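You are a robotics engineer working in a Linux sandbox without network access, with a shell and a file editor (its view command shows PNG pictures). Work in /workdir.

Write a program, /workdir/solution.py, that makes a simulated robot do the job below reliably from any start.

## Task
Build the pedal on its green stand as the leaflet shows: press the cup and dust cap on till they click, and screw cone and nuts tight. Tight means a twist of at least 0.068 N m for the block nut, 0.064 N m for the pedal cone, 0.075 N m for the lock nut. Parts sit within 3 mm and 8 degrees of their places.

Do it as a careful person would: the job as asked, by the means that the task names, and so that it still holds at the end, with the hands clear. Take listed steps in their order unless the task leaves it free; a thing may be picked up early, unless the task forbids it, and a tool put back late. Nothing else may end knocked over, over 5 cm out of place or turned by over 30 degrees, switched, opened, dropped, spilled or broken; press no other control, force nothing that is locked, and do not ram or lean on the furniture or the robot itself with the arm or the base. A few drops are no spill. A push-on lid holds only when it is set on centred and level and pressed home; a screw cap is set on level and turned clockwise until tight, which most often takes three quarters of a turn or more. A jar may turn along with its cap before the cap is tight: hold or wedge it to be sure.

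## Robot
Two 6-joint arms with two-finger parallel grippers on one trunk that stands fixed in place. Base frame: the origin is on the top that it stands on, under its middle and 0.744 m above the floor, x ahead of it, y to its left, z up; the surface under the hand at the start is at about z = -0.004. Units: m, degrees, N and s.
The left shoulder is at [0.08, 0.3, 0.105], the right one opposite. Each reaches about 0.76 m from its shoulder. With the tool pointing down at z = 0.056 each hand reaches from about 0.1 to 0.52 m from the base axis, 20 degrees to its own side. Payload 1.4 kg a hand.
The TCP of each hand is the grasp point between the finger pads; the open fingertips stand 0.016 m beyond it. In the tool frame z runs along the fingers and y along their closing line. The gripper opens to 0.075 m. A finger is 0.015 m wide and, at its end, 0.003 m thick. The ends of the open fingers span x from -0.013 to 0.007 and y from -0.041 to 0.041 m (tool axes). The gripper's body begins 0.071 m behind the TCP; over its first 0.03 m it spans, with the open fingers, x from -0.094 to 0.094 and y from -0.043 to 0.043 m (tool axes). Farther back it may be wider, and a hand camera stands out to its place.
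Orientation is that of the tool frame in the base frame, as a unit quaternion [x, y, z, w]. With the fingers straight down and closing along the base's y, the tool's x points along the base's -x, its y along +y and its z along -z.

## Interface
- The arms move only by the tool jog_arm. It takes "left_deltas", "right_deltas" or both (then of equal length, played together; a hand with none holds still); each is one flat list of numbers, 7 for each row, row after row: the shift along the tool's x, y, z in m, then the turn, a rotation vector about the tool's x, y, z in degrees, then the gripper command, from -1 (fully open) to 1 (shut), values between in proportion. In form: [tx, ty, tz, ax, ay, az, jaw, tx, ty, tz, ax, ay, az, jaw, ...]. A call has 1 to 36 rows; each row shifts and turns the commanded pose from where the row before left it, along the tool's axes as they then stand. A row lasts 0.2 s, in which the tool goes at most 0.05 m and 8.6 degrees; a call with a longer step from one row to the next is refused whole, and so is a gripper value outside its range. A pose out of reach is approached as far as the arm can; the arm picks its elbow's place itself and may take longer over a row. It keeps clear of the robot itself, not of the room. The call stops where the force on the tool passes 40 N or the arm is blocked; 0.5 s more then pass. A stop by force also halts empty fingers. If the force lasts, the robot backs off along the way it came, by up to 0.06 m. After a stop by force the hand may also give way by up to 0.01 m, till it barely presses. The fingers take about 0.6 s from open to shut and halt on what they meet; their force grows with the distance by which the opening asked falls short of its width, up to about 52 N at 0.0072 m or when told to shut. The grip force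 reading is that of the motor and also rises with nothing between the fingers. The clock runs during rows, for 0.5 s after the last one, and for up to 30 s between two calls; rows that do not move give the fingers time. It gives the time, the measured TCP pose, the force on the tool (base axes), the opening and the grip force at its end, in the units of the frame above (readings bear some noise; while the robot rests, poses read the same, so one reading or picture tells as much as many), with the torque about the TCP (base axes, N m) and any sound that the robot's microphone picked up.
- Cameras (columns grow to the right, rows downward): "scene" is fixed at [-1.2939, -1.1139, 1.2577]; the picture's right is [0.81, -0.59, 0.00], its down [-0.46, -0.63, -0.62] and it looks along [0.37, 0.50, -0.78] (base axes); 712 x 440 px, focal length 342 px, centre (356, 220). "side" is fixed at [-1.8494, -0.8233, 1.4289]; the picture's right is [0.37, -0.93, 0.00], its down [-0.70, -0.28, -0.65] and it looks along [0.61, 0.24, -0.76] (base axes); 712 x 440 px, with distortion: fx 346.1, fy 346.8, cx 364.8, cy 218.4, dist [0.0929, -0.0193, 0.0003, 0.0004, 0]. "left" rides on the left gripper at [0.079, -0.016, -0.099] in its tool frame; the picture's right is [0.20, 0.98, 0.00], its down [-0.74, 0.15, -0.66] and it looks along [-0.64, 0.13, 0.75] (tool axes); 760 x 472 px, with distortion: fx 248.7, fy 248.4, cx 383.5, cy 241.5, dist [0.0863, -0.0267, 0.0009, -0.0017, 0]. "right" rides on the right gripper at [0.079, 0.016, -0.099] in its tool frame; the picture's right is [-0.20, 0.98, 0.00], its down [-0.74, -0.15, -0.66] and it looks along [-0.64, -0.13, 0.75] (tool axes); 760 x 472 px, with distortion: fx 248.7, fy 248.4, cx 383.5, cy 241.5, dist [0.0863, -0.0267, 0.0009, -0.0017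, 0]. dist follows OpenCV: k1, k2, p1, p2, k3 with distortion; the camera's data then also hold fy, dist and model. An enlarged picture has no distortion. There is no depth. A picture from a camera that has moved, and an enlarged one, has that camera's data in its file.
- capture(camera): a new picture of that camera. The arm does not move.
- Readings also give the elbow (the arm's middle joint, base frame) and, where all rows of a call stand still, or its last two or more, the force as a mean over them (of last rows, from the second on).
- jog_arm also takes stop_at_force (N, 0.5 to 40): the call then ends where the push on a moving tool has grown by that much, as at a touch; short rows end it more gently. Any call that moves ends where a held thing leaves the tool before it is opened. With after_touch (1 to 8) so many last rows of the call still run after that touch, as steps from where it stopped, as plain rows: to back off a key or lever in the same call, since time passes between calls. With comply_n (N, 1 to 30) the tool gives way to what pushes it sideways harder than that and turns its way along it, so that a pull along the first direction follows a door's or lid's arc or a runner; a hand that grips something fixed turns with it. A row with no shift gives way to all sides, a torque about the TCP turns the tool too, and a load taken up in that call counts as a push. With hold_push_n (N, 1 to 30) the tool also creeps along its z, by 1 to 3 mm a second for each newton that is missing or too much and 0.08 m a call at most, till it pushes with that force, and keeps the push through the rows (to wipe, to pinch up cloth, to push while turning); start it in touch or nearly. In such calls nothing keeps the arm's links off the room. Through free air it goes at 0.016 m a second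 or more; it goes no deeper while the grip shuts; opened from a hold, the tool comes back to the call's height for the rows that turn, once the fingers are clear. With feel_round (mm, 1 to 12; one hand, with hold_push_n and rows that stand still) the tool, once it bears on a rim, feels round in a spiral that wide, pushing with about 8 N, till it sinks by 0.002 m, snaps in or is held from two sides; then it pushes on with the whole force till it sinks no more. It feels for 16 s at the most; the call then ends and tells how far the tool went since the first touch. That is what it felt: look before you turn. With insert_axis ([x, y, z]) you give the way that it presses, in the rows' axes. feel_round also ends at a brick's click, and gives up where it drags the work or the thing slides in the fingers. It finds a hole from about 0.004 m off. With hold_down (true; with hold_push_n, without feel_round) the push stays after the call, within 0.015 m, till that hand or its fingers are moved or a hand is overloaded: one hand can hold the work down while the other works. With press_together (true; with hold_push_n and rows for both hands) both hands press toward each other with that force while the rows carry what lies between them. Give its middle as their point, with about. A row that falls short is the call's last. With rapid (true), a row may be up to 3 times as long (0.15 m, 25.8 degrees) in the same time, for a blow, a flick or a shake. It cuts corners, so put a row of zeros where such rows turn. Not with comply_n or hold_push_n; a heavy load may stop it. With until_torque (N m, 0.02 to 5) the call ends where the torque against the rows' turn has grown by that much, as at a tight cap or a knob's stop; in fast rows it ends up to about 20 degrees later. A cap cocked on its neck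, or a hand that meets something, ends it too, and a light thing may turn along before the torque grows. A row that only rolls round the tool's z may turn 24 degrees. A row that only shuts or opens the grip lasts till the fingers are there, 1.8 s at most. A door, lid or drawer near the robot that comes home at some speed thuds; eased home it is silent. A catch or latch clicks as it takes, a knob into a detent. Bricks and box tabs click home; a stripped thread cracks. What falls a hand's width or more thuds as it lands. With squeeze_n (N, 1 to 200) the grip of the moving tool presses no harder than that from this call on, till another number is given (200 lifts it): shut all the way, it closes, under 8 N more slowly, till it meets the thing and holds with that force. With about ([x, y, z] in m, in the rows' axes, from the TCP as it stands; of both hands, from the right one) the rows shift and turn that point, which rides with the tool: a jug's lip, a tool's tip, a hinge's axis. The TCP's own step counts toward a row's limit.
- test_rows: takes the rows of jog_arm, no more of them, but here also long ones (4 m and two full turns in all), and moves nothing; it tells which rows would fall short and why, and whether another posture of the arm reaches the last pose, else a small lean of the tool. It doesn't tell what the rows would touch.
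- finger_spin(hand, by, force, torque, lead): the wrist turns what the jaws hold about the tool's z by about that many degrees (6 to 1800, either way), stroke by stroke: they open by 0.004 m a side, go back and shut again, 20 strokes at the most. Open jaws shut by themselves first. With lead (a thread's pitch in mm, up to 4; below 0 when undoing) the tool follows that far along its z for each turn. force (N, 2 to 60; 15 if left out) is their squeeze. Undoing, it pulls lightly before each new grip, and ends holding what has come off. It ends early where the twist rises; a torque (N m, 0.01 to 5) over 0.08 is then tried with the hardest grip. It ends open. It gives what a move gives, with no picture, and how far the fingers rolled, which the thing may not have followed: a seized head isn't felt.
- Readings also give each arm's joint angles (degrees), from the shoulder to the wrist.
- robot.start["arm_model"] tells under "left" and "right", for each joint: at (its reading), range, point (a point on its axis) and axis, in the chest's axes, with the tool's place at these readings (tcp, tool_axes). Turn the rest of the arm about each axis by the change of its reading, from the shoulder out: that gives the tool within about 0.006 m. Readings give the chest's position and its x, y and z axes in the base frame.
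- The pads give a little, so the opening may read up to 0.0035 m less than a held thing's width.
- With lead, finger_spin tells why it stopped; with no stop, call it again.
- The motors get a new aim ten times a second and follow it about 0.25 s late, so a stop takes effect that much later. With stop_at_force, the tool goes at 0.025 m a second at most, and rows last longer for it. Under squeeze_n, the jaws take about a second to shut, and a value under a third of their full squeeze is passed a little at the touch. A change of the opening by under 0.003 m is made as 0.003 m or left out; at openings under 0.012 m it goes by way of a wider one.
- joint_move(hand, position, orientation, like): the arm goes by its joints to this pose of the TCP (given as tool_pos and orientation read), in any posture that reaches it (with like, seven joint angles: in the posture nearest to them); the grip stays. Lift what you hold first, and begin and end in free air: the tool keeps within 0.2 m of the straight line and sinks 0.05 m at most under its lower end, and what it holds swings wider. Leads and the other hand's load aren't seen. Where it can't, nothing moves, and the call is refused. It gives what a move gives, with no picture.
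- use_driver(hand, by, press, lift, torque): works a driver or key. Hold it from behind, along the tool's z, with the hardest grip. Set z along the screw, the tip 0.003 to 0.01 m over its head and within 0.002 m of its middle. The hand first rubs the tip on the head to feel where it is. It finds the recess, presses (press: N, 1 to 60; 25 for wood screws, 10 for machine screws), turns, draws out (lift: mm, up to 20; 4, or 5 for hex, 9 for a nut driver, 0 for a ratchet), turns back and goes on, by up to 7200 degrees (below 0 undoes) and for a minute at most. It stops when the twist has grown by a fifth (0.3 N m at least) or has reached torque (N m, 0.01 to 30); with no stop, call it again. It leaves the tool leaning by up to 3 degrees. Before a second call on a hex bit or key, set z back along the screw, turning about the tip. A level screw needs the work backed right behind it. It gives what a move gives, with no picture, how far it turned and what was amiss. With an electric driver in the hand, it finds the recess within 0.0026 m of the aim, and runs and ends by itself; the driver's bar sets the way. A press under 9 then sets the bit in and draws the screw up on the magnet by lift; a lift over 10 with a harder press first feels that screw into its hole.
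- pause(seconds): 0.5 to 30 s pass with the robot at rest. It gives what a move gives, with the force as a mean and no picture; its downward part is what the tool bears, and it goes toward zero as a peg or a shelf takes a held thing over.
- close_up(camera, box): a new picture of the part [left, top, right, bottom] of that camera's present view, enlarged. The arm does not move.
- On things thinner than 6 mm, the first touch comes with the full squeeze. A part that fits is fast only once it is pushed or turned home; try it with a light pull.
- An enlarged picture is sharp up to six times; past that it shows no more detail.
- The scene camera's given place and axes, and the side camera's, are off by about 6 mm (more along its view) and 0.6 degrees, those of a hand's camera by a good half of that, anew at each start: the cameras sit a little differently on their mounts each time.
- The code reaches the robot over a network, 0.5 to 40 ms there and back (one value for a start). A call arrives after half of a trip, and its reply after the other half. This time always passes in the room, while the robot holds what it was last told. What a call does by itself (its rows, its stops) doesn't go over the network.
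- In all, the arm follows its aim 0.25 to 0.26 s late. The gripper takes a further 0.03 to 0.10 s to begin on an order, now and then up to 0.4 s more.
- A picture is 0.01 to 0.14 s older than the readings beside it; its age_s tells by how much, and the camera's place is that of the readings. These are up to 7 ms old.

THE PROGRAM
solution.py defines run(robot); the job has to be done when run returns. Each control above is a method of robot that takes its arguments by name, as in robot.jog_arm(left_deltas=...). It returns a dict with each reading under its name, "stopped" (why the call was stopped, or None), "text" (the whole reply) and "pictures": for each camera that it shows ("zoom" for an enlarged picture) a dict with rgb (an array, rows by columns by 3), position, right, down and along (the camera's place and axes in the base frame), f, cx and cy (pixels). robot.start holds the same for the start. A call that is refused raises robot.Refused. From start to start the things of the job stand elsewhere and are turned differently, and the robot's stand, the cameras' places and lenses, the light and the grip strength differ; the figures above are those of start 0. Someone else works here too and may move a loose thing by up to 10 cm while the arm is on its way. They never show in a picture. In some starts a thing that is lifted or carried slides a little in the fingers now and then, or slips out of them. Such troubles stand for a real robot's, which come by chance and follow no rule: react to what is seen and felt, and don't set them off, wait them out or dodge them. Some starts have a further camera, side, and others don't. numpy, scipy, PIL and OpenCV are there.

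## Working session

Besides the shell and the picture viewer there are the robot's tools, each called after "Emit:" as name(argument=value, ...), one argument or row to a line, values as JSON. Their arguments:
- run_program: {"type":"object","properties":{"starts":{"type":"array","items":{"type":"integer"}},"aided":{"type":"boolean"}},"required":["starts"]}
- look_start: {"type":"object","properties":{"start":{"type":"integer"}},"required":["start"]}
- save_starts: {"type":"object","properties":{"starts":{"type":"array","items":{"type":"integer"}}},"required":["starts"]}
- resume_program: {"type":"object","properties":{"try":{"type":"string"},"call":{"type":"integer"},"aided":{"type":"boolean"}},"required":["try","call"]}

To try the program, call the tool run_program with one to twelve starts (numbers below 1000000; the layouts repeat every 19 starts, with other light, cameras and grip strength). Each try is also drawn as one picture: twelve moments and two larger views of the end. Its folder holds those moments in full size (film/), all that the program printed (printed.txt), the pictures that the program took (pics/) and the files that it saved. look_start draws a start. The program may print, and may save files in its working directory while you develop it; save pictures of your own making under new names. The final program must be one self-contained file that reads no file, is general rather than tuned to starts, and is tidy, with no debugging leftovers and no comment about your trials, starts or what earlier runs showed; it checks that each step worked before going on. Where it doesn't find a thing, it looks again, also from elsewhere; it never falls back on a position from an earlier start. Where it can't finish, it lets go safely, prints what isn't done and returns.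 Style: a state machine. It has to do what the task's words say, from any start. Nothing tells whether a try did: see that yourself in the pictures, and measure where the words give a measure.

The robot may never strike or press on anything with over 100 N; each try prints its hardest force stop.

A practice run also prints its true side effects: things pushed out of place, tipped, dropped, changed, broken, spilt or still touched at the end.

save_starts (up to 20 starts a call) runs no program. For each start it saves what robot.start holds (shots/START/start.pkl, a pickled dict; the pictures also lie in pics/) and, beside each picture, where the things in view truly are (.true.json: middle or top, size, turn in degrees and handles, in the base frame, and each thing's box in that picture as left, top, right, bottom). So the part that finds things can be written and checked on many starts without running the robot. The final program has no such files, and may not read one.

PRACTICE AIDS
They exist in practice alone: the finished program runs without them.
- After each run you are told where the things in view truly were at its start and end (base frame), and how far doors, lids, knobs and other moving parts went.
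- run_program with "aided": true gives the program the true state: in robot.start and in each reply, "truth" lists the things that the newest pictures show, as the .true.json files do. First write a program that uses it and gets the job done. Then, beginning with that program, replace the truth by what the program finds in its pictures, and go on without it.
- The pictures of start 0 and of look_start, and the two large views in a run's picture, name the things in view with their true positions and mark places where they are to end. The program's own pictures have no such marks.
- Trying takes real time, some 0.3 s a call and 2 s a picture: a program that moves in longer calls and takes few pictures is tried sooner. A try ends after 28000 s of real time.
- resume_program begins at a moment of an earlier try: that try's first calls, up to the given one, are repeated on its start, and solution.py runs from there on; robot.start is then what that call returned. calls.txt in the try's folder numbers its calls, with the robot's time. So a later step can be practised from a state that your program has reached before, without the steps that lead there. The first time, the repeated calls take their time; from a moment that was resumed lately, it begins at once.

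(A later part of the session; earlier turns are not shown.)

```bash
cd /workdir && wc -l src/*.py dev/*.py && ls
```

```text
   113 src/a_geom.py
   212 src/b_shape.py
   238 src/c_kit.py
   193 src/d_view.py
   100 src/e_kin.py
   234 src/f_arm.py
    94 src/g_find.py
   225 src/h_cell.py
   143 src/i_gauge.py
   287 src/j_plan.py
   250 src/k_skill.py
   132 src/l_fix.py
   166 src/m_search.py
    22 dev/an1.py
    16 dev/an2.py
    21 dev/an3.py
    44 dev/an4.py
    12 dev/an5.py
    32 dev/b1.py
    31 dev/b2.py
    44 dev/b3.py
    14 dev/build.py
    43 dev/bundle.py
    26 dev/common.py
     5 dev/ed.py
    10 dev/en.py
    30 dev/exp1.py
    18 dev/exp10.py
    65 dev/exp2.py
    20 dev/exp3.py
    10 dev/exp4.py
    26 dev/exp5.py
    21 dev/exp6.py
    14 dev/exp7.py
    31 dev/exp8.py
    22 dev/exp9.py
    31 dev/fake.py
    34 dev/fitstand.py
    45 dev/kin.py
    32 dev/look1.py
    13 dev/mont.py
    25 dev/ov.py
    11 dev/parts_data.py
    21 dev/reach.py
    66 dev/rec.py
    11 dev/show.py
    17 dev/t1.py
    10 dev/t2.py
     9 dev/t3.py
    15 dev/t4.py
    17 dev/t5.py
    14 dev/t6.py
    30 dev/t7.py
    21 dev/t8.py
    26 dev/t9.py
  3412 total
bak
dev
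pics
runs
shots
solution.py
src
start0
summ.py
```

```bash
cd /workdir && cat src/a_geom.py src/b_shape.py src/c_kit.py
```

```text
import copy
import itertools
from collections.abc import Sequence
from dataclasses import dataclass
from functools import cached_property

import cv2
import numpy as np
from scipy.linalg import block_diag
from scipy.spatial import ConvexHull, KDTree
from scipy.spatial.transform import Rotation

MM = 1e-3
DEG = np.pi / 180
EX, EY, EZ = np.eye(3)


# ---------------------------------------------------------------- geometry

def unit(v):
    v = np.asarray(v, float)
    return v / np.maximum(np.linalg.norm(v, axis=-1, keepdims=True), 1e-12)


def norm(v):
    return float(np.linalg.norm(v))


def wrap(angle, period=2 * np.pi):
    return (angle + period / 2) % period - period / 2


def heading(v):
    return float(np.arctan2(v[1], v[0]))


def level(azimuth):
    return np.array([np.cos(azimuth), np.sin(azimuth), 0.0])


def rotation(vector):
    return cv2.Rodrigues(np.asarray(vector, float))[0]


def rotation_vector(matrix):
    return Rotation.from_matrix(matrix).as_rotvec()


def skew(v):
    return np.array([[0, -v[2], v[1]], [v[2], 0, -v[0]], [-v[1], v[0], 0]], float)


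def upright(axis):
    """The least turn that takes z onto axis."""
    hinge = np.cross(EZ, axis)
    return rotation((unit(hinge) if norm(hinge) > 1e-9 else EX) * np.arctan2(norm(hinge), axis[2]))


def pose(position=(0, 0, 0), axes=None):
    result = np.eye(4)
    result[:3, 3] = position
    if axes is not None:
        result[:3, :3] = axes
    return result


def inverse(frame):
    return pose(-frame[:3, :3].T @ frame[:3, 3], frame[:3, :3].T)


def apply(frame, points):
    return np.asarray(points, float) @ frame[:3, :3].T + frame[:3, 3]


def levelled(frame):
    return pose(frame[:3, 3], rotation(EZ * heading(frame[:3, 0])))


def shifted(frame, by):
    return pose(by) @ frame


def turned(frame, vector, about):
    turn = rotation(vector)
    return pose(about - turn @ about, turn) @ frame


def nudged(frame, twist):
    """The frame after a shift and a turn about its own origin, both in the outer axes."""
    return pose(frame[:3, 3] + twist[:3], rotation(twist[3:]) @ frame[:3, :3])


def difference(frame, reference):
    """The twist that nudges reference onto frame."""
    return np.r_[frame[:3, 3] - reference[:3, 3], rotation_vector(frame[:3, :3] @ reference[:3, :3].T)]


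def lever(arm):
    """Maps the twist of a body at one point to its twist at the point that lies arm from there."""
    result = np.eye(6)
    result[:3, 3:] = -skew(arm)
    return result


def spread(shift, turn):
    return np.diag(np.r_[np.broadcast_to(shift, 3), np.broadcast_to(turn, 3)] ** 2.0)


def hand_axes(azimuth, tilt):
    """Fingers that lean by tilt from straight down toward azimuth and close along a level line."""
    return rotation(EZ * azimuth) @ rotation(-EY * tilt) @ np.diag([-1.0, 1.0, -1.0])
def trace(*a):  # DEV
    with open("log.txt", "a") as f: print(*a, file=f)  # DEV
from a_geom import *


# ---------------------------------------------------------------- shapes

class Shape:
    """A solid made of convex pieces, with the edges by which it is known in a picture. Sizes in mm."""

    def __init__(self, step):
        self.step = step
        self.points = np.zeros((0, 3))
        self.tangents = np.zeros((0, 3))
        self.cones = []
        self.balls = []
        self.pieces = []
        self.hulls = []
        self.corners = np.zeros((0, 3))

    def _edge(self, points, tangents):
        self.points = np.vstack([self.points, points * MM])
        self.tangents = np.vstack([self.tangents, np.broadcast_to(unit(tangents), points.shape)])
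        return self

    def _fractions(self, length, least=1):
        count = max(least, round(length / self.step))
        return (np.arange(count) + 0.5) / count

    def line(self, start, end):
        start, end = np.array(start, float), np.array(end, float)
        return self._edge(start + self._fractions(norm(end - start))[:, None] * (end - start), end - start)

    def ring(self, radius, z, x=0.0, start=0.0, sweep=2 * np.pi):
        angle = start + sweep * self._fractions(sweep * radius, round(2 * sweep))
        c, s = np.cos(angle), np.sin(angle)
        return self._edge(np.c_[x + radius * c, radius * s, z + 0 * c], np.c_[-s, c, 0 * c])

    def solid(self, corners):
        corners = np.array(corners, float) * MM
        self.pieces.append(ConvexHull(corners))
        self.hulls.append(np.unique(self.pieces[-1].equations.round(7), axis=0))
        self.corners = np.vstack([self.corners, corners])
        return self

    def lathe(self, profile, x=0.0, smooth=()):
        """A round body from (radius, z) pairs, bottom up; at the pairs numbered in smooth no edge shows."""
        angle = np.arange(16) * np.pi / 8
        for i, (radius, z) in enumerate(profile):
            if i not in smooth:
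                self.ring(radius, z, x)
        for (r0, z0), (r1, z1) in zip(profile, profile[1:]):
            if z1 > z0:
                self.cones.append((x, r0, z0, r1, z1))
                self.solid([(x + r * np.cos(a), r * np.sin(a), z) for r, z in ((r0, z0), (r1, z1)) for a in angle])
        return self

    def tube(self, inner, outer, low, high):
        self.cones.append((0, outer, low, outer, high))
        for pair in itertools.pairwise(np.linspace(0, 2 * np.pi, 13)):
            self.solid([r * level(angle) + z * EZ for angle in pair for r in (inner + 0.2, outer) for z in (low, high)])
        return self.ring(outer, low).ring(outer, high).ring(inner, high)

    def ball(self, centre, radius):
        self.balls.append((centre, radius))
        return self.solid(centre + radius * unit([n for n in itertools.product((-1, 0, 1), repeat=3) if any(n)]))

    def prism(self, polygon, low, high, upright_edges=True):
        for a, b in zip(polygon, np.roll(polygon, 1, axis=0)):
            self.line((*a, low), (*b, low)).line((*a, high), (*b, high))
            if upright_edges:
                self.line((*a, low), (*a, high))
        return self.solid([(*p, z) for p in polygon for z in (low, high)])

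    def edges(self, eye):
        """Points and tangents of the fixed edges and of the round sides' outline as seen from eye."""
        points, tangents = [self.points], [self.tangents]
        for x, r0, z0, r1, z1 in self.cones:
            to_eye = eye / MM - (x, 0, z0)
            cosine = (r0 + (r1 - r0) * to_eye[2] / (z1 - z0)) / max(norm(to_eye[:2]), 1e-6)
            if abs(cosine) < 1:
                along = self._fractions(np.hypot(r1 - r0, z1 - z0))[:, None]
                for sign in (-1, 1):
                    out = level(heading(to_eye) + sign * np.arccos(cosine))
                    start, end = r0 * out + (x, 0, z0), r1 * out + (x, 0, z1)
                    points.append((start + along * (end - start)) * MM)
                    tangents.append(np.tile(unit(end - start), (len(along), 1)))
        for centre, radius in self.balls:
            axes = upright(eye / MM - centre)
            out = np.array([level(angle) for angle in np.arange(8) * np.pi / 4]) @ axes.T
            points.append((centre + radius * out) * MM)
            tangents.append(np.cross(axes[:, 2], out))
        return np.vstack(points), np.vstack(tangents)

    @cached_property
    def box(self):
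        return self.corners.min(axis=0), self.corners.max(axis=0)

    @cached_property
    def middle(self):
        return sum(self.box) / 2

    @cached_property
    def radius(self):
        return float(np.linalg.norm(self.corners - self.middle, axis=1).max())

    @cached_property
    def bevelled(self):
        """The pieces' planes, with further ones that touch their sharp corners."""
        normals = unit([n for n in itertools.product((-1, 0, 1), repeat=3) if 0 < np.count_nonzero(n) < 3])
        return [np.vstack([planes, np.c_[normals, -(normals @ piece.points.T).max(axis=1)]])
                for planes, piece in zip(self.hulls, self.pieces)]

    @cached_property
    def wires(self):
        """Points along all edges of the convex pieces."""
        spacing, points = np.clip(self.radius / 16, 3 * MM, 15 * MM), [self.corners]
        for hull in self.pieces:
            for face, corners in enumerate(hull.simplices):
                for k, neighbour in enumerate(hull.neighbors[face]):
                    if neighbour > face and hull.equations[face, :3] @ hull.equations[neighbour, :3] < 0.999:
                        start, end = hull.points[np.delete(corners, k)]
                        points.append(np.linspace(start, end, int(norm(end - start) / spacing) + 2)[1:-1])
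        points = np.vstack(points)
        return points[np.unique(np.round(2 * points / spacing), axis=0, return_index=True)[1]]

    def hides(self, points, eye, margin):
        """Which of the points this solid, grown by margin, hides from eye."""
        result = np.zeros(len(points), bool)
        sight = eye - points
        nearest = np.clip(((self.middle - points) * sight).sum(axis=1) / (sight ** 2).sum(axis=1), 0, 1)
        passing = np.linalg.norm(points + nearest[:, None] * sight - self.middle, axis=1) < self.radius + margin
        points = points[passing]
        for hull in self.hulls if len(points) else ():
            near = points @ hull[:, :3].T + hull[:, 3] - margin
            rise = hull[:, :3] @ eye + hull[:, 3] - margin - near
            rise[np.abs(rise) < 1e-12] = 1e-12
            crossing = -near / rise
            enter = np.where(rise < 0, crossing, 0.0).max(axis=1, initial=0.0)
            leave = np.where(rise > 0, crossing, 1.0).min(axis=1, initial=1.0)
            result[passing] |= enter < leave
        return result

    def box_gap(self, points):
        return np.linalg.norm(points - np.clip(points, *self.box), axis=-1)

    def gap(self, points, enough):
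        """About the least distance between the points and this solid, or enough if it is more than that."""
        points = points[self.box_gap(points) <= max(enough, 0)]
        for planes in self.bevelled if len(points) else ():
            enough = (points @ planes[:, :3].T + planes[:, 3]).max(axis=1).min(initial=enough)
        return enough


def rectangle(half_x, half_y, x=0.0):
    return np.array([(x + half_x, half_y), (x - half_x, half_y), (x - half_x, -half_y), (x + half_x, -half_y)])


def hexagon(flats):
    return np.array([level(a)[:2] for a in (np.arange(6) + 0.5) * np.pi / 3]) * flats / np.sqrt(3)


def stadium(half_span, radius):
    arc = np.array([level(a)[:2] for a in np.linspace(-np.pi / 2, np.pi / 2, 13)]) * radius + (half_span, 0)
    return np.vstack([arc, -arc])


def hidden(points, eye, bodies, margin):
    """Which of the points the bodies, a list of (shape, pose), hide from eye."""
    result = np.zeros(len(points), bool)
    for shape, frame in bodies:
        back = inverse(frame)
        result |= shape.hides(apply(back, points), apply(back, eye), margin)
    return result


def visible_edges(bodies, eye, blockers=()):
    """Edge points and tangents of the bodies that neither they nor the blockers hide."""
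    points, tangents = [], []
    for shape, frame in bodies:
        p, t = shape.edges(apply(inverse(frame), eye))
        points.append(apply(frame, p))
        tangents.append(t @ frame[:3, :3].T)
    points, tangents = np.vstack(points), np.vstack(tangents)
    for group, margin in ((bodies, -0.08 * MM), (blockers, 0.4 * MM)):
        shown = ~hidden(points, eye, group, margin)
        points, tangents = points[shown], tangents[shown]
    return points, tangents


def clearance(bodies, others, enough):
    """The least distance between two lists of bodies, or enough if it is more than that."""
    for shape, frame in bodies:
        for other, other_frame in others:
            between = inverse(other_frame) @ frame
            if other.box_gap(apply(between, shape.middle)) - shape.radius < enough:
                enough = other.gap(apply(between, shape.wires), enough)
                enough = shape.gap(apply(inverse(between), other.wires), enough)
    return enough


def tightness(*pairs):
    """How far (bodies, others, least, ample) fall short of ample room in mm; None if any has less than the least."""
    total = 0.0
    for bodies, others, least, ample in pairs:
        room = clearance(bodies, others, ample * MM) / MM
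        if room < least:
            return None
        total += 0.5 * (ample - room) / (ample - least)
    return total


def placed(bodies, frame):
    return [(shape, frame @ own) for shape, own in bodies]
from b_shape import *


# ---------------------------------------------------------------- the robot's and the kit's bodies

def finger_shape(side):
    """One finger in the hand's axes, with its pad in the plane y = 0."""
    shape = Shape(1).line((-4.3, 0, 16), (-37.9, 0.27 * side, -21))
    shape.line((6.5, 3.15 * side, 15), (7.2, 7.6 * side, -11.3)).line((7.2, 7.6 * side, -11.3), (7.4, 11.5 * side, -21))
    shape.step = 0.3
    shape.line((6.5, 0, 16), (-4.3, 0, 16)).line((6.5, 0, 16), (6.5, 2.5 * side, 16))
    sections = [(16, -4.3, 6.5, 3.0), (-11.3, -29.1, 7.2, 7.6), (-21, -37.9, 7.4, 11.5), (-56, -72, 8, 28), (-71, -88, 8, 8)]
    for pair in zip(sections, sections[1:]):
        shape.solid([(x, y * side, z) for z, far, near, thick in pair for x in (far, near) for y in (0, thick)])
    return shape


def box_shape(x, y, z):
    return Shape(10).solid(list(itertools.product(x, y, z)))


def add_plate(shape, low, high):
    """The outline that both plates of the pedal have."""
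    neck = np.arcsin(9.45 / 14)
    for z, side in itertools.product((low, high), (-1, 1)):
        shape.ring(9, z, 26 * side, -side * np.pi / 2, np.pi)
        shape.ring(14, z, 0, neck + (side < 0) * np.pi, np.pi - 2 * neck)
        for y in (-1, 1):
            shape.line((14 * side * np.cos(neck), 9.45 * y, z), (26 * side, 9 * y, z))
    shape.solid([(*p, z) for p in stadium(26, 9) for z in (low, high)])
    return shape.lathe([(14, low), (14, high)], smooth=(0, 1))


def stand_shape():
    shape = Shape(2).prism(rectangle(54.7, 39.7), 2.5, 18.6).lathe([(16, 18.6), (16, 34.1)])
    for side in (-1, 1):
        shape.prism(rectangle(4.9, 11.7, 29 * side), 18.6, 52.6)
    shape.step = 1.2
    for side in (-1, 1):
        shape.lathe([(2.5, 55.5), (2.5, 137.6), (2.5, 146.75), (1.45, 148)], 26 * side, smooth=(2,))
    shape.lathe([(4.5, 65), (4.5, 138), (3.9, 139), (3.9, 163.5), (2.9, 165)], smooth=(0, 2, 3))
    return add_plate(shape, 53, 55.5)


def leaflet_shape():
    (front, low), (back, high) = LEAFLET_SHEET
    shape = Shape(10).solid([(x, y, z) for x in (-210, 210) for y, z in ((front, low), (97, 0), (97, high), (back, high))])
    for x, y, z in ((-210, front, low), (210, back, high)):
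        shape.line((x, front, low), (x, back, high)).line((-210, y, z), (210, y, z))
    return shape


FINGERS = {side: finger_shape(side) for side in (-1, 1)}
PAD = np.array([1.1, 0, 10.6]) * MM
TIP_CORNERS = np.array([(-4.3, 0, 16), (6.5, 0, 16)]) * MM
PALM = box_shape((-94, 8), (-45, 45), (-100, -71)).lathe([(38, -195), (38, -100)], -44)
CAMERA_CASE = box_shape((-22, 22), (-22, 50), (-26, -1))
LINK_RADII = (45, 42, 38)
POLE = Shape(10).lathe([(60, -10), (60, 30)]).lathe([(25, 30), (25, 700)])
STAND = stand_shape()
BOARD_HALF = np.array([280, 110]) * MM
TABLE_LEVEL = -12 * MM
BOARD = Shape(8).prism(rectangle(*BOARD_HALF / MM), TABLE_LEVEL / MM, 0)
PEG = Shape(10).lathe([(4, 0), (4, 16)])
HERE = np.eye(4)
LEAFLET_SHEET = np.array([(-95, 4), (76, 263)])
LEAFLET = leaflet_shape()
TABLE = box_shape((-700, 700), (-500, 400), (-60, -12))
WALL = box_shape((-700, 900), (390, 600), (0, 800))
CLUTTER = box_shape((-700, 700), (-500, 400), (-60, 85))


def block_shape():
    corners = [(rotation(EZ * k * np.pi / 2) @ (11.5, y, 0))[:2] for k in range(4) for y in (-9.05, 9.05)]
    return Shape(1.5).prism(corners, 0, 80).ring(2.86, 0).ring(2.86, 80)


def plate_shape():
    shape = add_plate(Shape(1), 0.15, 2.35)
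    for (radius, x), z in itertools.product([(2.9, -26), (6.85, 0), (2.9, 26)], (0.15, 2.35)):
        shape.ring(radius, z, x)
    return shape


def nut_shape(flats, height, bore):
    return Shape(0.5).prism(hexagon(flats), 0, height).ring(bore, 0).ring(bore, height)


def cage_shape():
    shape = Shape(0.6).lathe([(8.83, 1.65), (8.83, 2.35)]).ring(4.5, 1.65).ring(4.5, 2.35)
    for k in range(11):
        shape.ball(6.8 * level(k * 2 * np.pi / 11) + 2 * EZ, 1.83)
    return shape


@dataclass(frozen=True)
class Band:
    """A place on a part where fingers can close. Sizes in mm, angles in degrees."""
    width: float
    turns: Sequence  # the turns about the part's axis at which they can
    lowest: float  # how far down the fingertips reach when they come from above
    highest: float  # and how far up when they come from below
    x: float = 0.0


@dataclass(frozen=True, eq=False)
class Kind:
    """A kind of part. Its frame lies in the middle of its underside as it is built in."""
    name: str
    shape: Shape
    folds: int  # how many turns about its axis look alike; 0 if all do
    reversible: bool
    rests: Sequence  # the tilts of its axis at which it can lie, in degrees
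    bands: Sequence  # the best one first
    squeeze: float = 18.0

    @property
    def height(self):
        return self.shape.box[1][2]

    @property
    def thin(self):
        return self.height < 5 * MM

    @property
    def keyed(self):
        """Whether its turn about its axis matters on the pedal."""
        return self.folds in (2, 4)

    @property
    def swivels(self):
        """Whether it turns between the pads at the least touch."""
        return self.thin and not self.keyed

    def spins(self, spacing):
        """Turns about its axis, about spacing apart, that make it look different."""
        count = round(2 * np.pi / self.folds / spacing) if self.folds else 1
        return [pose(axes=rotation(EZ * 2 * np.pi * k / max(count * self.folds, 1))) for k in range(count)]

    def attitudes(self, tilt, spacing):
        """Its frames at one tilt for all headings, with its middle over the origin and its lowest point at z = 0."""
        lying = pose(axes=rotation(EY * tilt * DEG))
        lying = shifted(lying, -np.r_[apply(lying, self.shape.middle)[:2], apply(lying, self.shape.corners)[:, 2].min()])
        if tilt % 180 == 0:
            return [spin @ lying for spin in self.spins(spacing)]
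        return [pose(axes=rotation(EZ * yaw)) @ lying for yaw in np.arange(0, np.pi * (2 - self.reversible), spacing)]


ALL_ROUND, FOUR_FLATS, SIX_FLATS = range(0, 360, 15), range(0, 360, 90), range(30, 360, 60)
BARREL = Kind("barrel", Shape(1).lathe([(8.73, 0), (8.73, 80)]).ring(6.63, 0).ring(6.63, 80),
              0, True, (0, 90), [Band(17.5, ALL_ROUND, 55, 25)], 30)
BLOCK = Kind("tread block", block_shape(), 4, True, (0, 90), [Band(23, FOUR_FLATS, 55, 25), Band(23, FOUR_FLATS, 68, 12)], 35)
PLATE = Kind("end plate", plate_shape(), 2, True, (0,), [Band(18.4, (0, 180), -5, 7.5, x) for x in (-21, 21)])
NUT = Kind("block nut", nut_shape(10, 6.9, 2.76), 6, True, (0, 90), [Band(10, SIX_FLATS, -1, 8), Band(10, SIX_FLATS, 1, 6)])
CUP = Kind("cup", Shape(0.8).lathe([(6.4, 0), (6.4, 6), (13, 6), (13, 8)]).tube(9.77, 11.1, 8, 14).ring(4.9, 0),
           0, False, (0, 180, 42, 108), [Band(22.2, ALL_ROUND, 8.8, None), Band(26, ALL_ROUND, None, 13)])
CAGE = Kind("ball cage", cage_shape(), 11, True, (0,), [Band(17.6, ALL_ROUND, -3.5, 7.5), Band(17.6, ALL_ROUND, 0.4, 3.6)])
CONE = Kind("cone", Shape(0.6).prism(hexagon(14), 2.6, 9.4).lathe([(5.5, 0), (8.55, 2.6)]).ring(4.23, 9.4).ring(4.23, 0),
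            6, False, (0, 180, 103), [Band(14, SIX_FLATS, 3.2, None), Band(17, ALL_ROUND, None, 5)])
WASHER = Kind("washer", Shape(0.5).lathe([(8, 0.2), (8, 1.35)]).ring(4.22, 0.2).ring(4.22, 1.35),
              0, True, (0,), [Band(16, ALL_ROUND, -5, 6.5), Band(16, ALL_ROUND, 0.1, 1.5)])
LOCK_NUT = Kind("lock nut", nut_shape(12, 6.5, 4.18), 6, True, (0, 90), [Band(12, SIX_FLATS, 0.5, 6), Band(12, SIX_FLATS, 1.5, 5)])
CAP = Kind("dust cap", Shape(0.8).lathe([(13, 0), (13, 22), (10.65, 26)], smooth=(1,)).ring(11.9, 0),
           0, False, (0, 180, 90), [Band(26, ALL_ROUND, 8, 14)], 25)


@dataclass(frozen=True, eq=False)
class Step:
    """One step of the leaflet. Lengths in mm."""
    kind: Kind
    x: float  # which of the two rods and the spindle takes the part
    mouths: tuple  # the heights at which it has to find its way over or into something
    rest: float  # the height to which it slides
    seat: float  # the height at which it ends
    peg: tuple  # where the board has a peg for it
    fixing: str = None
    hold: Band = None  # where the fingers screw or press it
    floor: float = 0.0  # and how low their tips may come for that
    torque: float = 0.0

    def frame(self, height=None, yaw=0.0):
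        return pose((self.x * MM, 0, self.seat * MM if height is None else height), rotation(EZ * yaw))

    def held_at(self, height, yaw):
        """The frame for the fingers to go by when the part is at this height."""
        return self.frame(max(height, (self.floor - self.hold.lowest) * MM), yaw)


STEPS = [Step(BARREL, 0, (165,), 55.5, 55.5, (-115, 50, 0)),
         Step(BLOCK, -26, (148,), 55.5, 55.5, (-235, 50, 0)),
         Step(BLOCK, 26, (148,), 55.5, 55.5, (-175, 50, 0)),
         Step(PLATE, 0, (165, 148), 135.5, 135.5, (-150, -45, 9)),
         Step(NUT, -26, (148,), 143, 138, (-240, -70, 6), "screw", Band(10, SIX_FLATS, -1, None), 139, 0.068),
         Step(NUT, 26, (148,), 143, 138, (-240, -20, 6), "screw", Band(10, SIX_FLATS, -1, None), 139, 0.068),
         Step(CUP, 0, (165,), 134, 132, (110, 50, 4), "press", Band(22.2, ALL_ROUND, 9.2, None)),
         Step(CAGE, 0, (165,), 141, 141, (170, 50, 8)),
         Step(CONE, 0, (165,), 150.6, 144.7, (230, 50, 5), "screw", Band(14, SIX_FLATS, 2.8, None), 147.3, 0.064),
         Step(WASHER, 0, (165,), 154.6, 154.6, (110, -40, 9)),
         Step(LOCK_NUT, 0, (165,), 162, 156.5, (170, -40, 6), "screw", Band(12, SIX_FLATS, -1, None), 157.5, 0.075),
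         Step(CAP, 0, (165, 146), 142.4, 140.2, (230, -40, 0), "press", Band(0, ALL_ROUND, 27, None))]


@dataclass(eq=False)
class Part:
    """A part, with its pose on the board or, while an arm holds it, in that hand."""
    kind: Kind
    frame: np.ndarray = None
    doubt: np.ndarray = None
    holder: object = None
    band: Band = None
    step: Step = None
    last_seen: np.ndarray = None
    clarity: float = 0.0  # how well it has shown in the hand

    @property
    def shape(self):
        return self.kind.shape

    @property
    def place(self):
        return self.holder.hand @ self.frame if self.holder else self.frame

    def pass_to(self, holder, frame):
        if self.holder:
            self.holder.part = None
        if holder:
            holder.part = self
        self.holder, self.frame, self.step, self.clarity = holder, frame, None, 0.0

    def lose(self):
        self.last_seen = self.place[:3, 3]
        self.pass_to(None, None)


def resting_doubt(kind, frame, shift):
    """The doubt about a part that lies on something."""
    carry, lean = lever(-frame[:3, :3] @ kind.shape.middle), 1 if abs(frame[2, 2]) > 0.95 else 4
    return carry @ spread(np.array([shift, shift, 2.5 * MM]), np.array([lean, lean, 6]) * DEG) @ carry.T
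```

```bash
cd /workdir && cat src/d_view.py src/e_kin.py
```

```text
from c_kit import *


# ---------------------------------------------------------------- pictures

class Camera:
    """A lens at a pose, with the bodies that stand in its way."""

    def __init__(self, picture, frame, blockers=()):
        self.frame = frame
        self.blockers = list(blockers)
        self.focal = np.array([picture["f"], picture.get("fy", picture["f"])], float)
        self.centre = np.array([picture["cx"], picture["cy"]], float) - 0.5
        self.dist = np.array(picture.get("dist", np.zeros(5)), float)
        self.size = np.array(picture["rgb"].shape[1::-1])

    @property
    def eye(self):
        return self.frame[:3, 3]

    def moved(self, frame):
        result = copy.copy(self)
        result.frame, result.blockers = frame @ self.frame, placed(self.blockers, frame)
        return result

    def project(self, points):
        local = apply(inverse(self.frame), np.atleast_2d(points))
        x, y = (local[:, :2] / np.maximum(local[:, 2:], 1e-3)).T
        k1, k2, p1, p2, _ = self.dist
        r2 = np.minimum(x * x + y * y, 3.2)
        radial = 1 + k1 * r2 + k2 * r2 * r2
        bent = np.c_[x * radial + 2 * p1 * x * y + p2 * (r2 + 2 * x * x),
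                     y * radial + 2 * p2 * x * y + p1 * (r2 + 2 * y * y)]
        return np.where((r2 < 3.2)[:, None], bent, np.c_[x, y]) * self.focal + self.centre

    def rays(self, pixels):
        seen = ((np.atleast_2d(pixels) - self.centre) / self.focal).reshape(-1, 1, 2)
        flat = cv2.undistortPoints(seen, np.eye(3), self.dist).reshape(-1, 2)
        return unit(np.c_[flat, np.ones(len(flat))]) @ self.frame[:3, :3].T

    def inside(self, pixels, border=3):
        return ((pixels > border) & (pixels < self.size - 1 - border)).all(axis=1)

    def sees(self, points, border=3):
        return self.inside(self.project(points), border) & ~hidden(points, self.eye, self.blockers, 0.4 * MM)


class View(Camera):
    """One picture and the camera that took it."""
    BINS = 12
    ranging = True  # whether a body's size in the picture may tell its distance

    def __init__(self, picture, frame, blockers=()):
        super().__init__(picture, frame, blockers)
        self.rgb = picture["rgb"]
        r, g, b = cv2.split(np.log(cv2.GaussianBlur(self.rgb.astype(np.float32), (0, 0), 0.9) + 25))
        self.tone = cv2.merge([(r + g + b) / 3, 1.2 * (r - b), 1.2 * (g - (r + b) / 2)])
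        self.slope_u = cv2.Sobel(self.tone, cv2.CV_32F, 1, 0, scale=1 / 8)
        self.slope_v = cv2.Sobel(self.tone, cv2.CV_32F, 0, 1, scale=1 / 8)
        strength = np.sqrt((self.slope_u[::4, ::4] ** 2 + self.slope_v[::4, ::4] ** 2).sum(axis=2))
        self.faint = max(0.012, 2.5 * float(np.percentile(strength, 40)))
        self._maps = {}

    def sample(self, image, pixels):
        return cv2.remap(image, pixels.astype(np.float32), None, cv2.INTER_LINEAR, borderMode=cv2.BORDER_REPLICATE)

    def trace(self, points, tangents):
        """Where edge points show, and the edges' normals there."""
        pixels = self.project(points)
        along = unit(self.project(points + 0.1 * MM * tangents) - pixels)
        return pixels, np.c_[-along[:, 1], along[:, 0]]

    def outline(self, bodies):
        points, tangents = visible_edges(bodies, self.eye, self.blockers)
        keep = self.inside(self.project(points))
        return points[keep], tangents[keep]

    def nearest_edges(self, pixels, normals, reach, stride):
        """For each point, how far along its normal the likeliest edge lies, and how clear it is (0 to 1)."""
        steps = np.arange(-np.ceil(reach) - 1, np.ceil(reach) + 2)
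        grid = pixels[:, None] + steps[None, :, None] * normals[:, None]
        aside = stride * normals[:, None, ::-1] * (1, -1)  # three samples along an edge even out a thread's teeth
        su, sv = (sum(self.sample(slope, grid + k * aside) for k in (-1, 0, 1)) / 3 for slope in (self.slope_u, self.slope_v))
        nu, nv = normals[:, 0, None, None], normals[:, 1, None, None]
        across = ((su * nu + sv * nv) ** 2).sum(axis=2)
        along = ((sv * nu - su * nv) ** 2).sum(axis=2)
        clear = (across / (across + 6 * along + self.faint ** 2))[:, 1:-1]
        height = np.sqrt(across)
        before, here, after = height[:, :-2], height[:, 1:-1], height[:, 2:]
        peak = (here >= before) & (here > after)
        offset = steps[1:-1] + np.where(peak, 0.5 * (before - after) / np.minimum(before - 2 * here + after, -1e-9), 0)
        best = np.argmax(peak * clear * here ** 0.3 * np.exp(-0.7 * (offset / reach) ** 2), axis=1)
        rows = np.arange(len(pixels))
        return offset[rows, best], (peak * clear)[rows, best]

    def edge_maps(self, cell):
        """For each edge direction, how clearly such an edge shows near each cell of the picture."""
        if cell not in self._maps:
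            uu, vv, uv = ((a * b).sum(axis=2) for a, b in ((self.slope_u, self.slope_u), (self.slope_v, self.slope_v),
                                                           (self.slope_u, self.slope_v)))
            maps = []
            for angle in np.arange(self.BINS) * np.pi / self.BINS:
                c, s = float(np.cos(angle)), float(np.sin(angle))
                across = c * c * uu + s * s * vv + 2 * c * s * uv
                clear = across / (across + 6 * (uu + vv - across) + 3 * self.faint ** 2)
                clear = cv2.dilate(cv2.blur(clear, (3, 3)), np.ones((cell + 1 | 1,) * 2, np.uint8))
                maps.append(cv2.GaussianBlur(clear, (0, 0), cell / 2)[::cell, ::cell])
            self._maps[cell] = np.array(maps)
        return self._maps[cell]

    def slide(self, bodies, reach, cell, count=1):
        """The best (score, shift in pixels) pairs for the bodies' outline slid over the picture."""
        points, tangents = self.outline(bodies)
        if len(points) < 10:
            return []
        keep = np.linspace(0, len(points) - 1, min(len(points), 220)).astype(int)
        pixels, normals = self.trace(points[keep], tangents[keep])
        span = int(np.ceil(reach / cell))
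        maps = np.pad(self.edge_maps(cell), ((0, 0), (span, span + 1), (span, span + 1)), constant_values=0.1)
        bins = np.round(np.arctan2(normals[:, 1], normals[:, 0]) * self.BINS / np.pi).astype(int) % self.BINS
        weights = np.bincount(bins // 2, minlength=self.BINS)[bins // 2] ** -0.5
        total = np.zeros((2 * span + 1,) * 2, np.float32)
        for (u, v), k, weight in zip(np.round(pixels / cell).astype(int), bins, weights / weights.sum()):
            total += np.float32(weight) * maps[k, v:v + 2 * span + 1, u:u + 2 * span + 1]
        squares = np.linspace(-1, 1, 2 * span + 1, dtype=np.float32) ** 2
        total -= 0.06 * (squares[:, None] + squares)
        rows, columns = np.nonzero(total >= cv2.dilate(total, np.ones((5, 5), np.uint8)))
        order = np.argsort(-total[rows, columns])[:count]
        return [(float(total[rows[i], columns[i]]), cell * np.array([columns[i] - span, rows[i] - span])) for i in order]


@dataclass(eq=False)
class Fit:
    """A pose found in pictures: score is the share of its count edge points that show, info what they tell of it."""
    frame: np.ndarray
    score: float = 0.0
    info: np.ndarray = None
    count: int = 1
    expected: np.ndarray = None
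    surprise: float = 0.0

    @property
    def merit(self):
        return self.score - self.surprise / min(self.count, 120)


def fit_edges(views, bodies, frame, covariance, expected=None, reaches=(8, 5, 3, 2)):
    """Moves the bodies' frame until their outline lies on the pictures' edges; covariance is that of expected."""
    expected = frame if expected is None else expected
    prior = np.linalg.inv(covariance + 1e-14 * np.eye(6))
    info, hits = None, []
    for reach in reaches:
        back = inverse(frame)
        outlines = [(view, *view.outline(placed(bodies, frame))) for view in views]
        outlines = [(view, p, t) for view, p, t in outlines if len(p) >= 6]
        if not outlines:
            return Fit(frame)
        per_mm = np.mean([view.focal[0] * MM / norm(p.mean(axis=0) - view.eye) for view, p, _ in outlines])
        outlines = [(view, apply(back, p), t @ frame[:3, :3]) for view, p, t in outlines]
        noise = np.hypot(0.5, 0.09 * per_mm)
        reach = max(reach, 3 * noise)
        for _ in range(2):
            rows, offsets, clears = [], [], []
            for view, own_points, own_tangents in outlines:
                points = apply(frame, own_points)
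                pixels, normals = view.trace(points, own_tangents @ frame[:3, :3].T)
                offset, clear = view.nearest_edges(pixels, normals, reach, 0.3 * per_mm)
                pull = np.stack([((view.project(points + 1e-5 * axis) - pixels) * normals).sum(axis=1) * 1e5
                                 for axis in np.eye(3)], axis=1)
                if not view.ranging:
                    sight = unit(points.mean(axis=0) - view.eye)
                    pull -= np.outer(pull @ sight, sight)
                rows.append(np.c_[pull, np.cross(points - frame[:3, 3], pull)])
                offsets.append(offset)
                clears.append(clear)
            rows, offset, clear = np.vstack(rows), np.concatenate(offsets), np.concatenate(clears)
            drift, step = difference(frame, expected), np.zeros(6)
            trust = min(0.5, 35 / len(offset)) / noise ** 2
            for width in (reach, 0.7 * reach, 0.5 * reach):
                weight = trust * clear ** 2 / (1 + ((offset - rows @ step) / width) ** 2) ** 2
                info = rows.T @ (rows * weight[:, None])
                step = np.linalg.solve(info + prior, rows.T @ (weight * offset) - prior @ drift)
            hits = clear * np.exp(-0.5 * ((offset - rows @ step) / (1 + noise)) ** 2)
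            frame = nudged(frame, step)
    drift = difference(frame, expected)
    return Fit(frame, float(np.mean(hits)), info, len(hits), expected, float(drift @ prior @ drift))


def swung(view, frame, anchor, shift):
    """The frame turned about the camera so that the point anchor shows shift pixels farther on."""
    before, after = unit(anchor - view.eye), view.rays(view.project(anchor) + shift)[0]
    axis = np.cross(before, after)
    return turned(frame, unit(axis) * np.arcsin(min(1.0, norm(axis))), view.eye)
from d_view import *


# ---------------------------------------------------------------- kinematics

def sweep(change):
    """About how far any part of an arm goes at most when its joints turn by change."""
    return float(np.abs(change) @ (0.45, 0.45, 0.35, 0.22, 0.17, 0.14))


class Linkage:
    """One arm's joints as the robot's model gives them. Angles in radians."""
    JOINTS = [0, 1, 3, 4, 5, 6]
    BALANCE = np.array([1, 1, 1, 0.25, 0.25, 0.25])

    def __init__(self, start, side):
        model = start["arm_model"][side]
        chest = pose(start["chest position"], Rotation.from_matrix(np.transpose(start["chest axes"])).as_matrix())
        self.rest = np.array(model["at"])[self.JOINTS] * DEG
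        self.limits = np.array(model["range"])[self.JOINTS] * DEG
        self.points = apply(chest, np.array(model["point"])[self.JOINTS])
        self.axes = unit(np.array(model["axis"])[self.JOINTS]) @ chest[:3, :3].T
        self.tool = chest @ pose(model["tcp"], Rotation.from_matrix(np.transpose(model["tool_axes"])).as_matrix())

    def chain(self, angles):
        """The tool's pose, a point on each joint's axis, and how each link has turned from its rest."""
        turns, points, shift = [np.eye(3)], np.empty((6, 3)), np.zeros(3)
        for i in range(6):
            points[i] = turns[i] @ self.points[i] + shift
            turns.append(turns[i] @ rotation(self.axes[i] * (angles[i] - self.rest[i])))
            shift = points[i] - turns[-1] @ self.points[i]
        return pose(shift, turns[-1]) @ self.tool, points, np.array(turns)

    def forward(self, angles):
        return self.chain(angles)[0]

    def jacobian(self, angles):
        tool, points, turns = self.chain(angles)
        axes = np.einsum("ijk,ik->ij", turns[:6], self.axes)
        return tool, np.vstack([np.cross(axes, tool[:3, 3] - points).T, axes.T])

    def solve(self, goal, seed):
        """Joint angles near seed for a tool pose, whatever the joints' limits; None if the arm is too short."""
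        angles = np.array(seed, float)
        for _ in range(25):
            tool, jacobian = self.jacobian(angles)
            error, jacobian = difference(goal, tool) * self.BALANCE, jacobian * self.BALANCE[:, None]
            if norm(error) < 1e-5:
                return angles
            step = np.linalg.solve(jacobian.T @ jacobian + 1e-5 * np.eye(6), jacobian.T @ error)
            angles += step * min(1.0, 0.5 / np.abs(step).max())
        return None

    def margin(self, angles):
        if angles is None:
            return -np.pi
        return float(min((angles - self.limits[:, 0]).min(), (self.limits[:, 1] - angles).min()))

    def read(self, reply, side):
        """The motors' angles, from the joint readings and the finer reading of the tool's pose together."""
        angles = np.array(reply[side + "_joint angles"])[self.JOINTS] * DEG
        told = pose(reply[side + "_tool_pos"], Rotation.from_quat(reply[side + "_orientation"]).as_matrix())
        tool, jacobian = self.jacobian(angles)
        weight = np.repeat([1 / (0.1 * MM), 1 / (0.06 * DEG)], 3)
        jacobian = jacobian * weight[:, None]
        return angles + np.linalg.solve(jacobian.T @ jacobian + np.eye(6) / (0.06 * DEG) ** 2,
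                                        jacobian.T @ (weight * difference(told, tool)))

    def bent(self, flaws, frame=HERE):
        """A copy that stands at frame and is nudged by one row of flaws at each joint and at the tool."""
        result = copy.deepcopy(self)
        for i, pivot in enumerate([*self.points, self.tool[:3, 3]]):
            frame = frame @ nudged(pose(pivot), flaws[i]) @ pose(-pivot)
            if i < 6:
                result.points[i], result.axes[i] = apply(frame, pivot), frame[:3, :3] @ self.axes[i]
        result.tool = frame @ self.tool
        return result

    def likely_flaws(self):
        """The covariance of the flaws of a light arm."""
        blocks = [spread(20 * MM, np.array([1.5, 1.5, 4]) * DEG)]
        for link, axis in zip(np.diff(self.points, axis=0), self.axes[1:]):
            blocks.append(spread(0.5 * MM, 0.6 * DEG) + block_diag(np.outer(link, link) * 0.02 ** 2,
                                                                   np.outer(axis, axis) * (2.2 * DEG) ** 2))
        return block_diag(*blocks, spread(3 * MM, 0.5 * DEG))

    def calibrated(self, sightings):
        """The bent copy that best explains the sightings: (motor angles, true tool pose, its covariance)."""
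        prior, flaws = np.linalg.inv(self.likely_flaws()), np.zeros((7, 6))
        for _ in range(5):
            linkage, normal, pull = self.bent(flaws), prior.copy(), -prior @ flaws.ravel()
            for angles, seen, covariance in sightings:
                tool, points, turns = linkage.chain(angles)
                rows = np.hstack([lever(tool[:3, 3] - pivot) @ np.kron(np.eye(2), turn)
                                  for pivot, turn in zip([*points, tool[:3, 3]], turns)])
                weighted = np.linalg.solve(covariance, rows).T
                normal += weighted @ rows
                pull += weighted @ difference(seen, tool)
            flaws = flaws + np.linalg.solve(normal, pull).reshape(7, 6)
        return self.bent(flaws)
```

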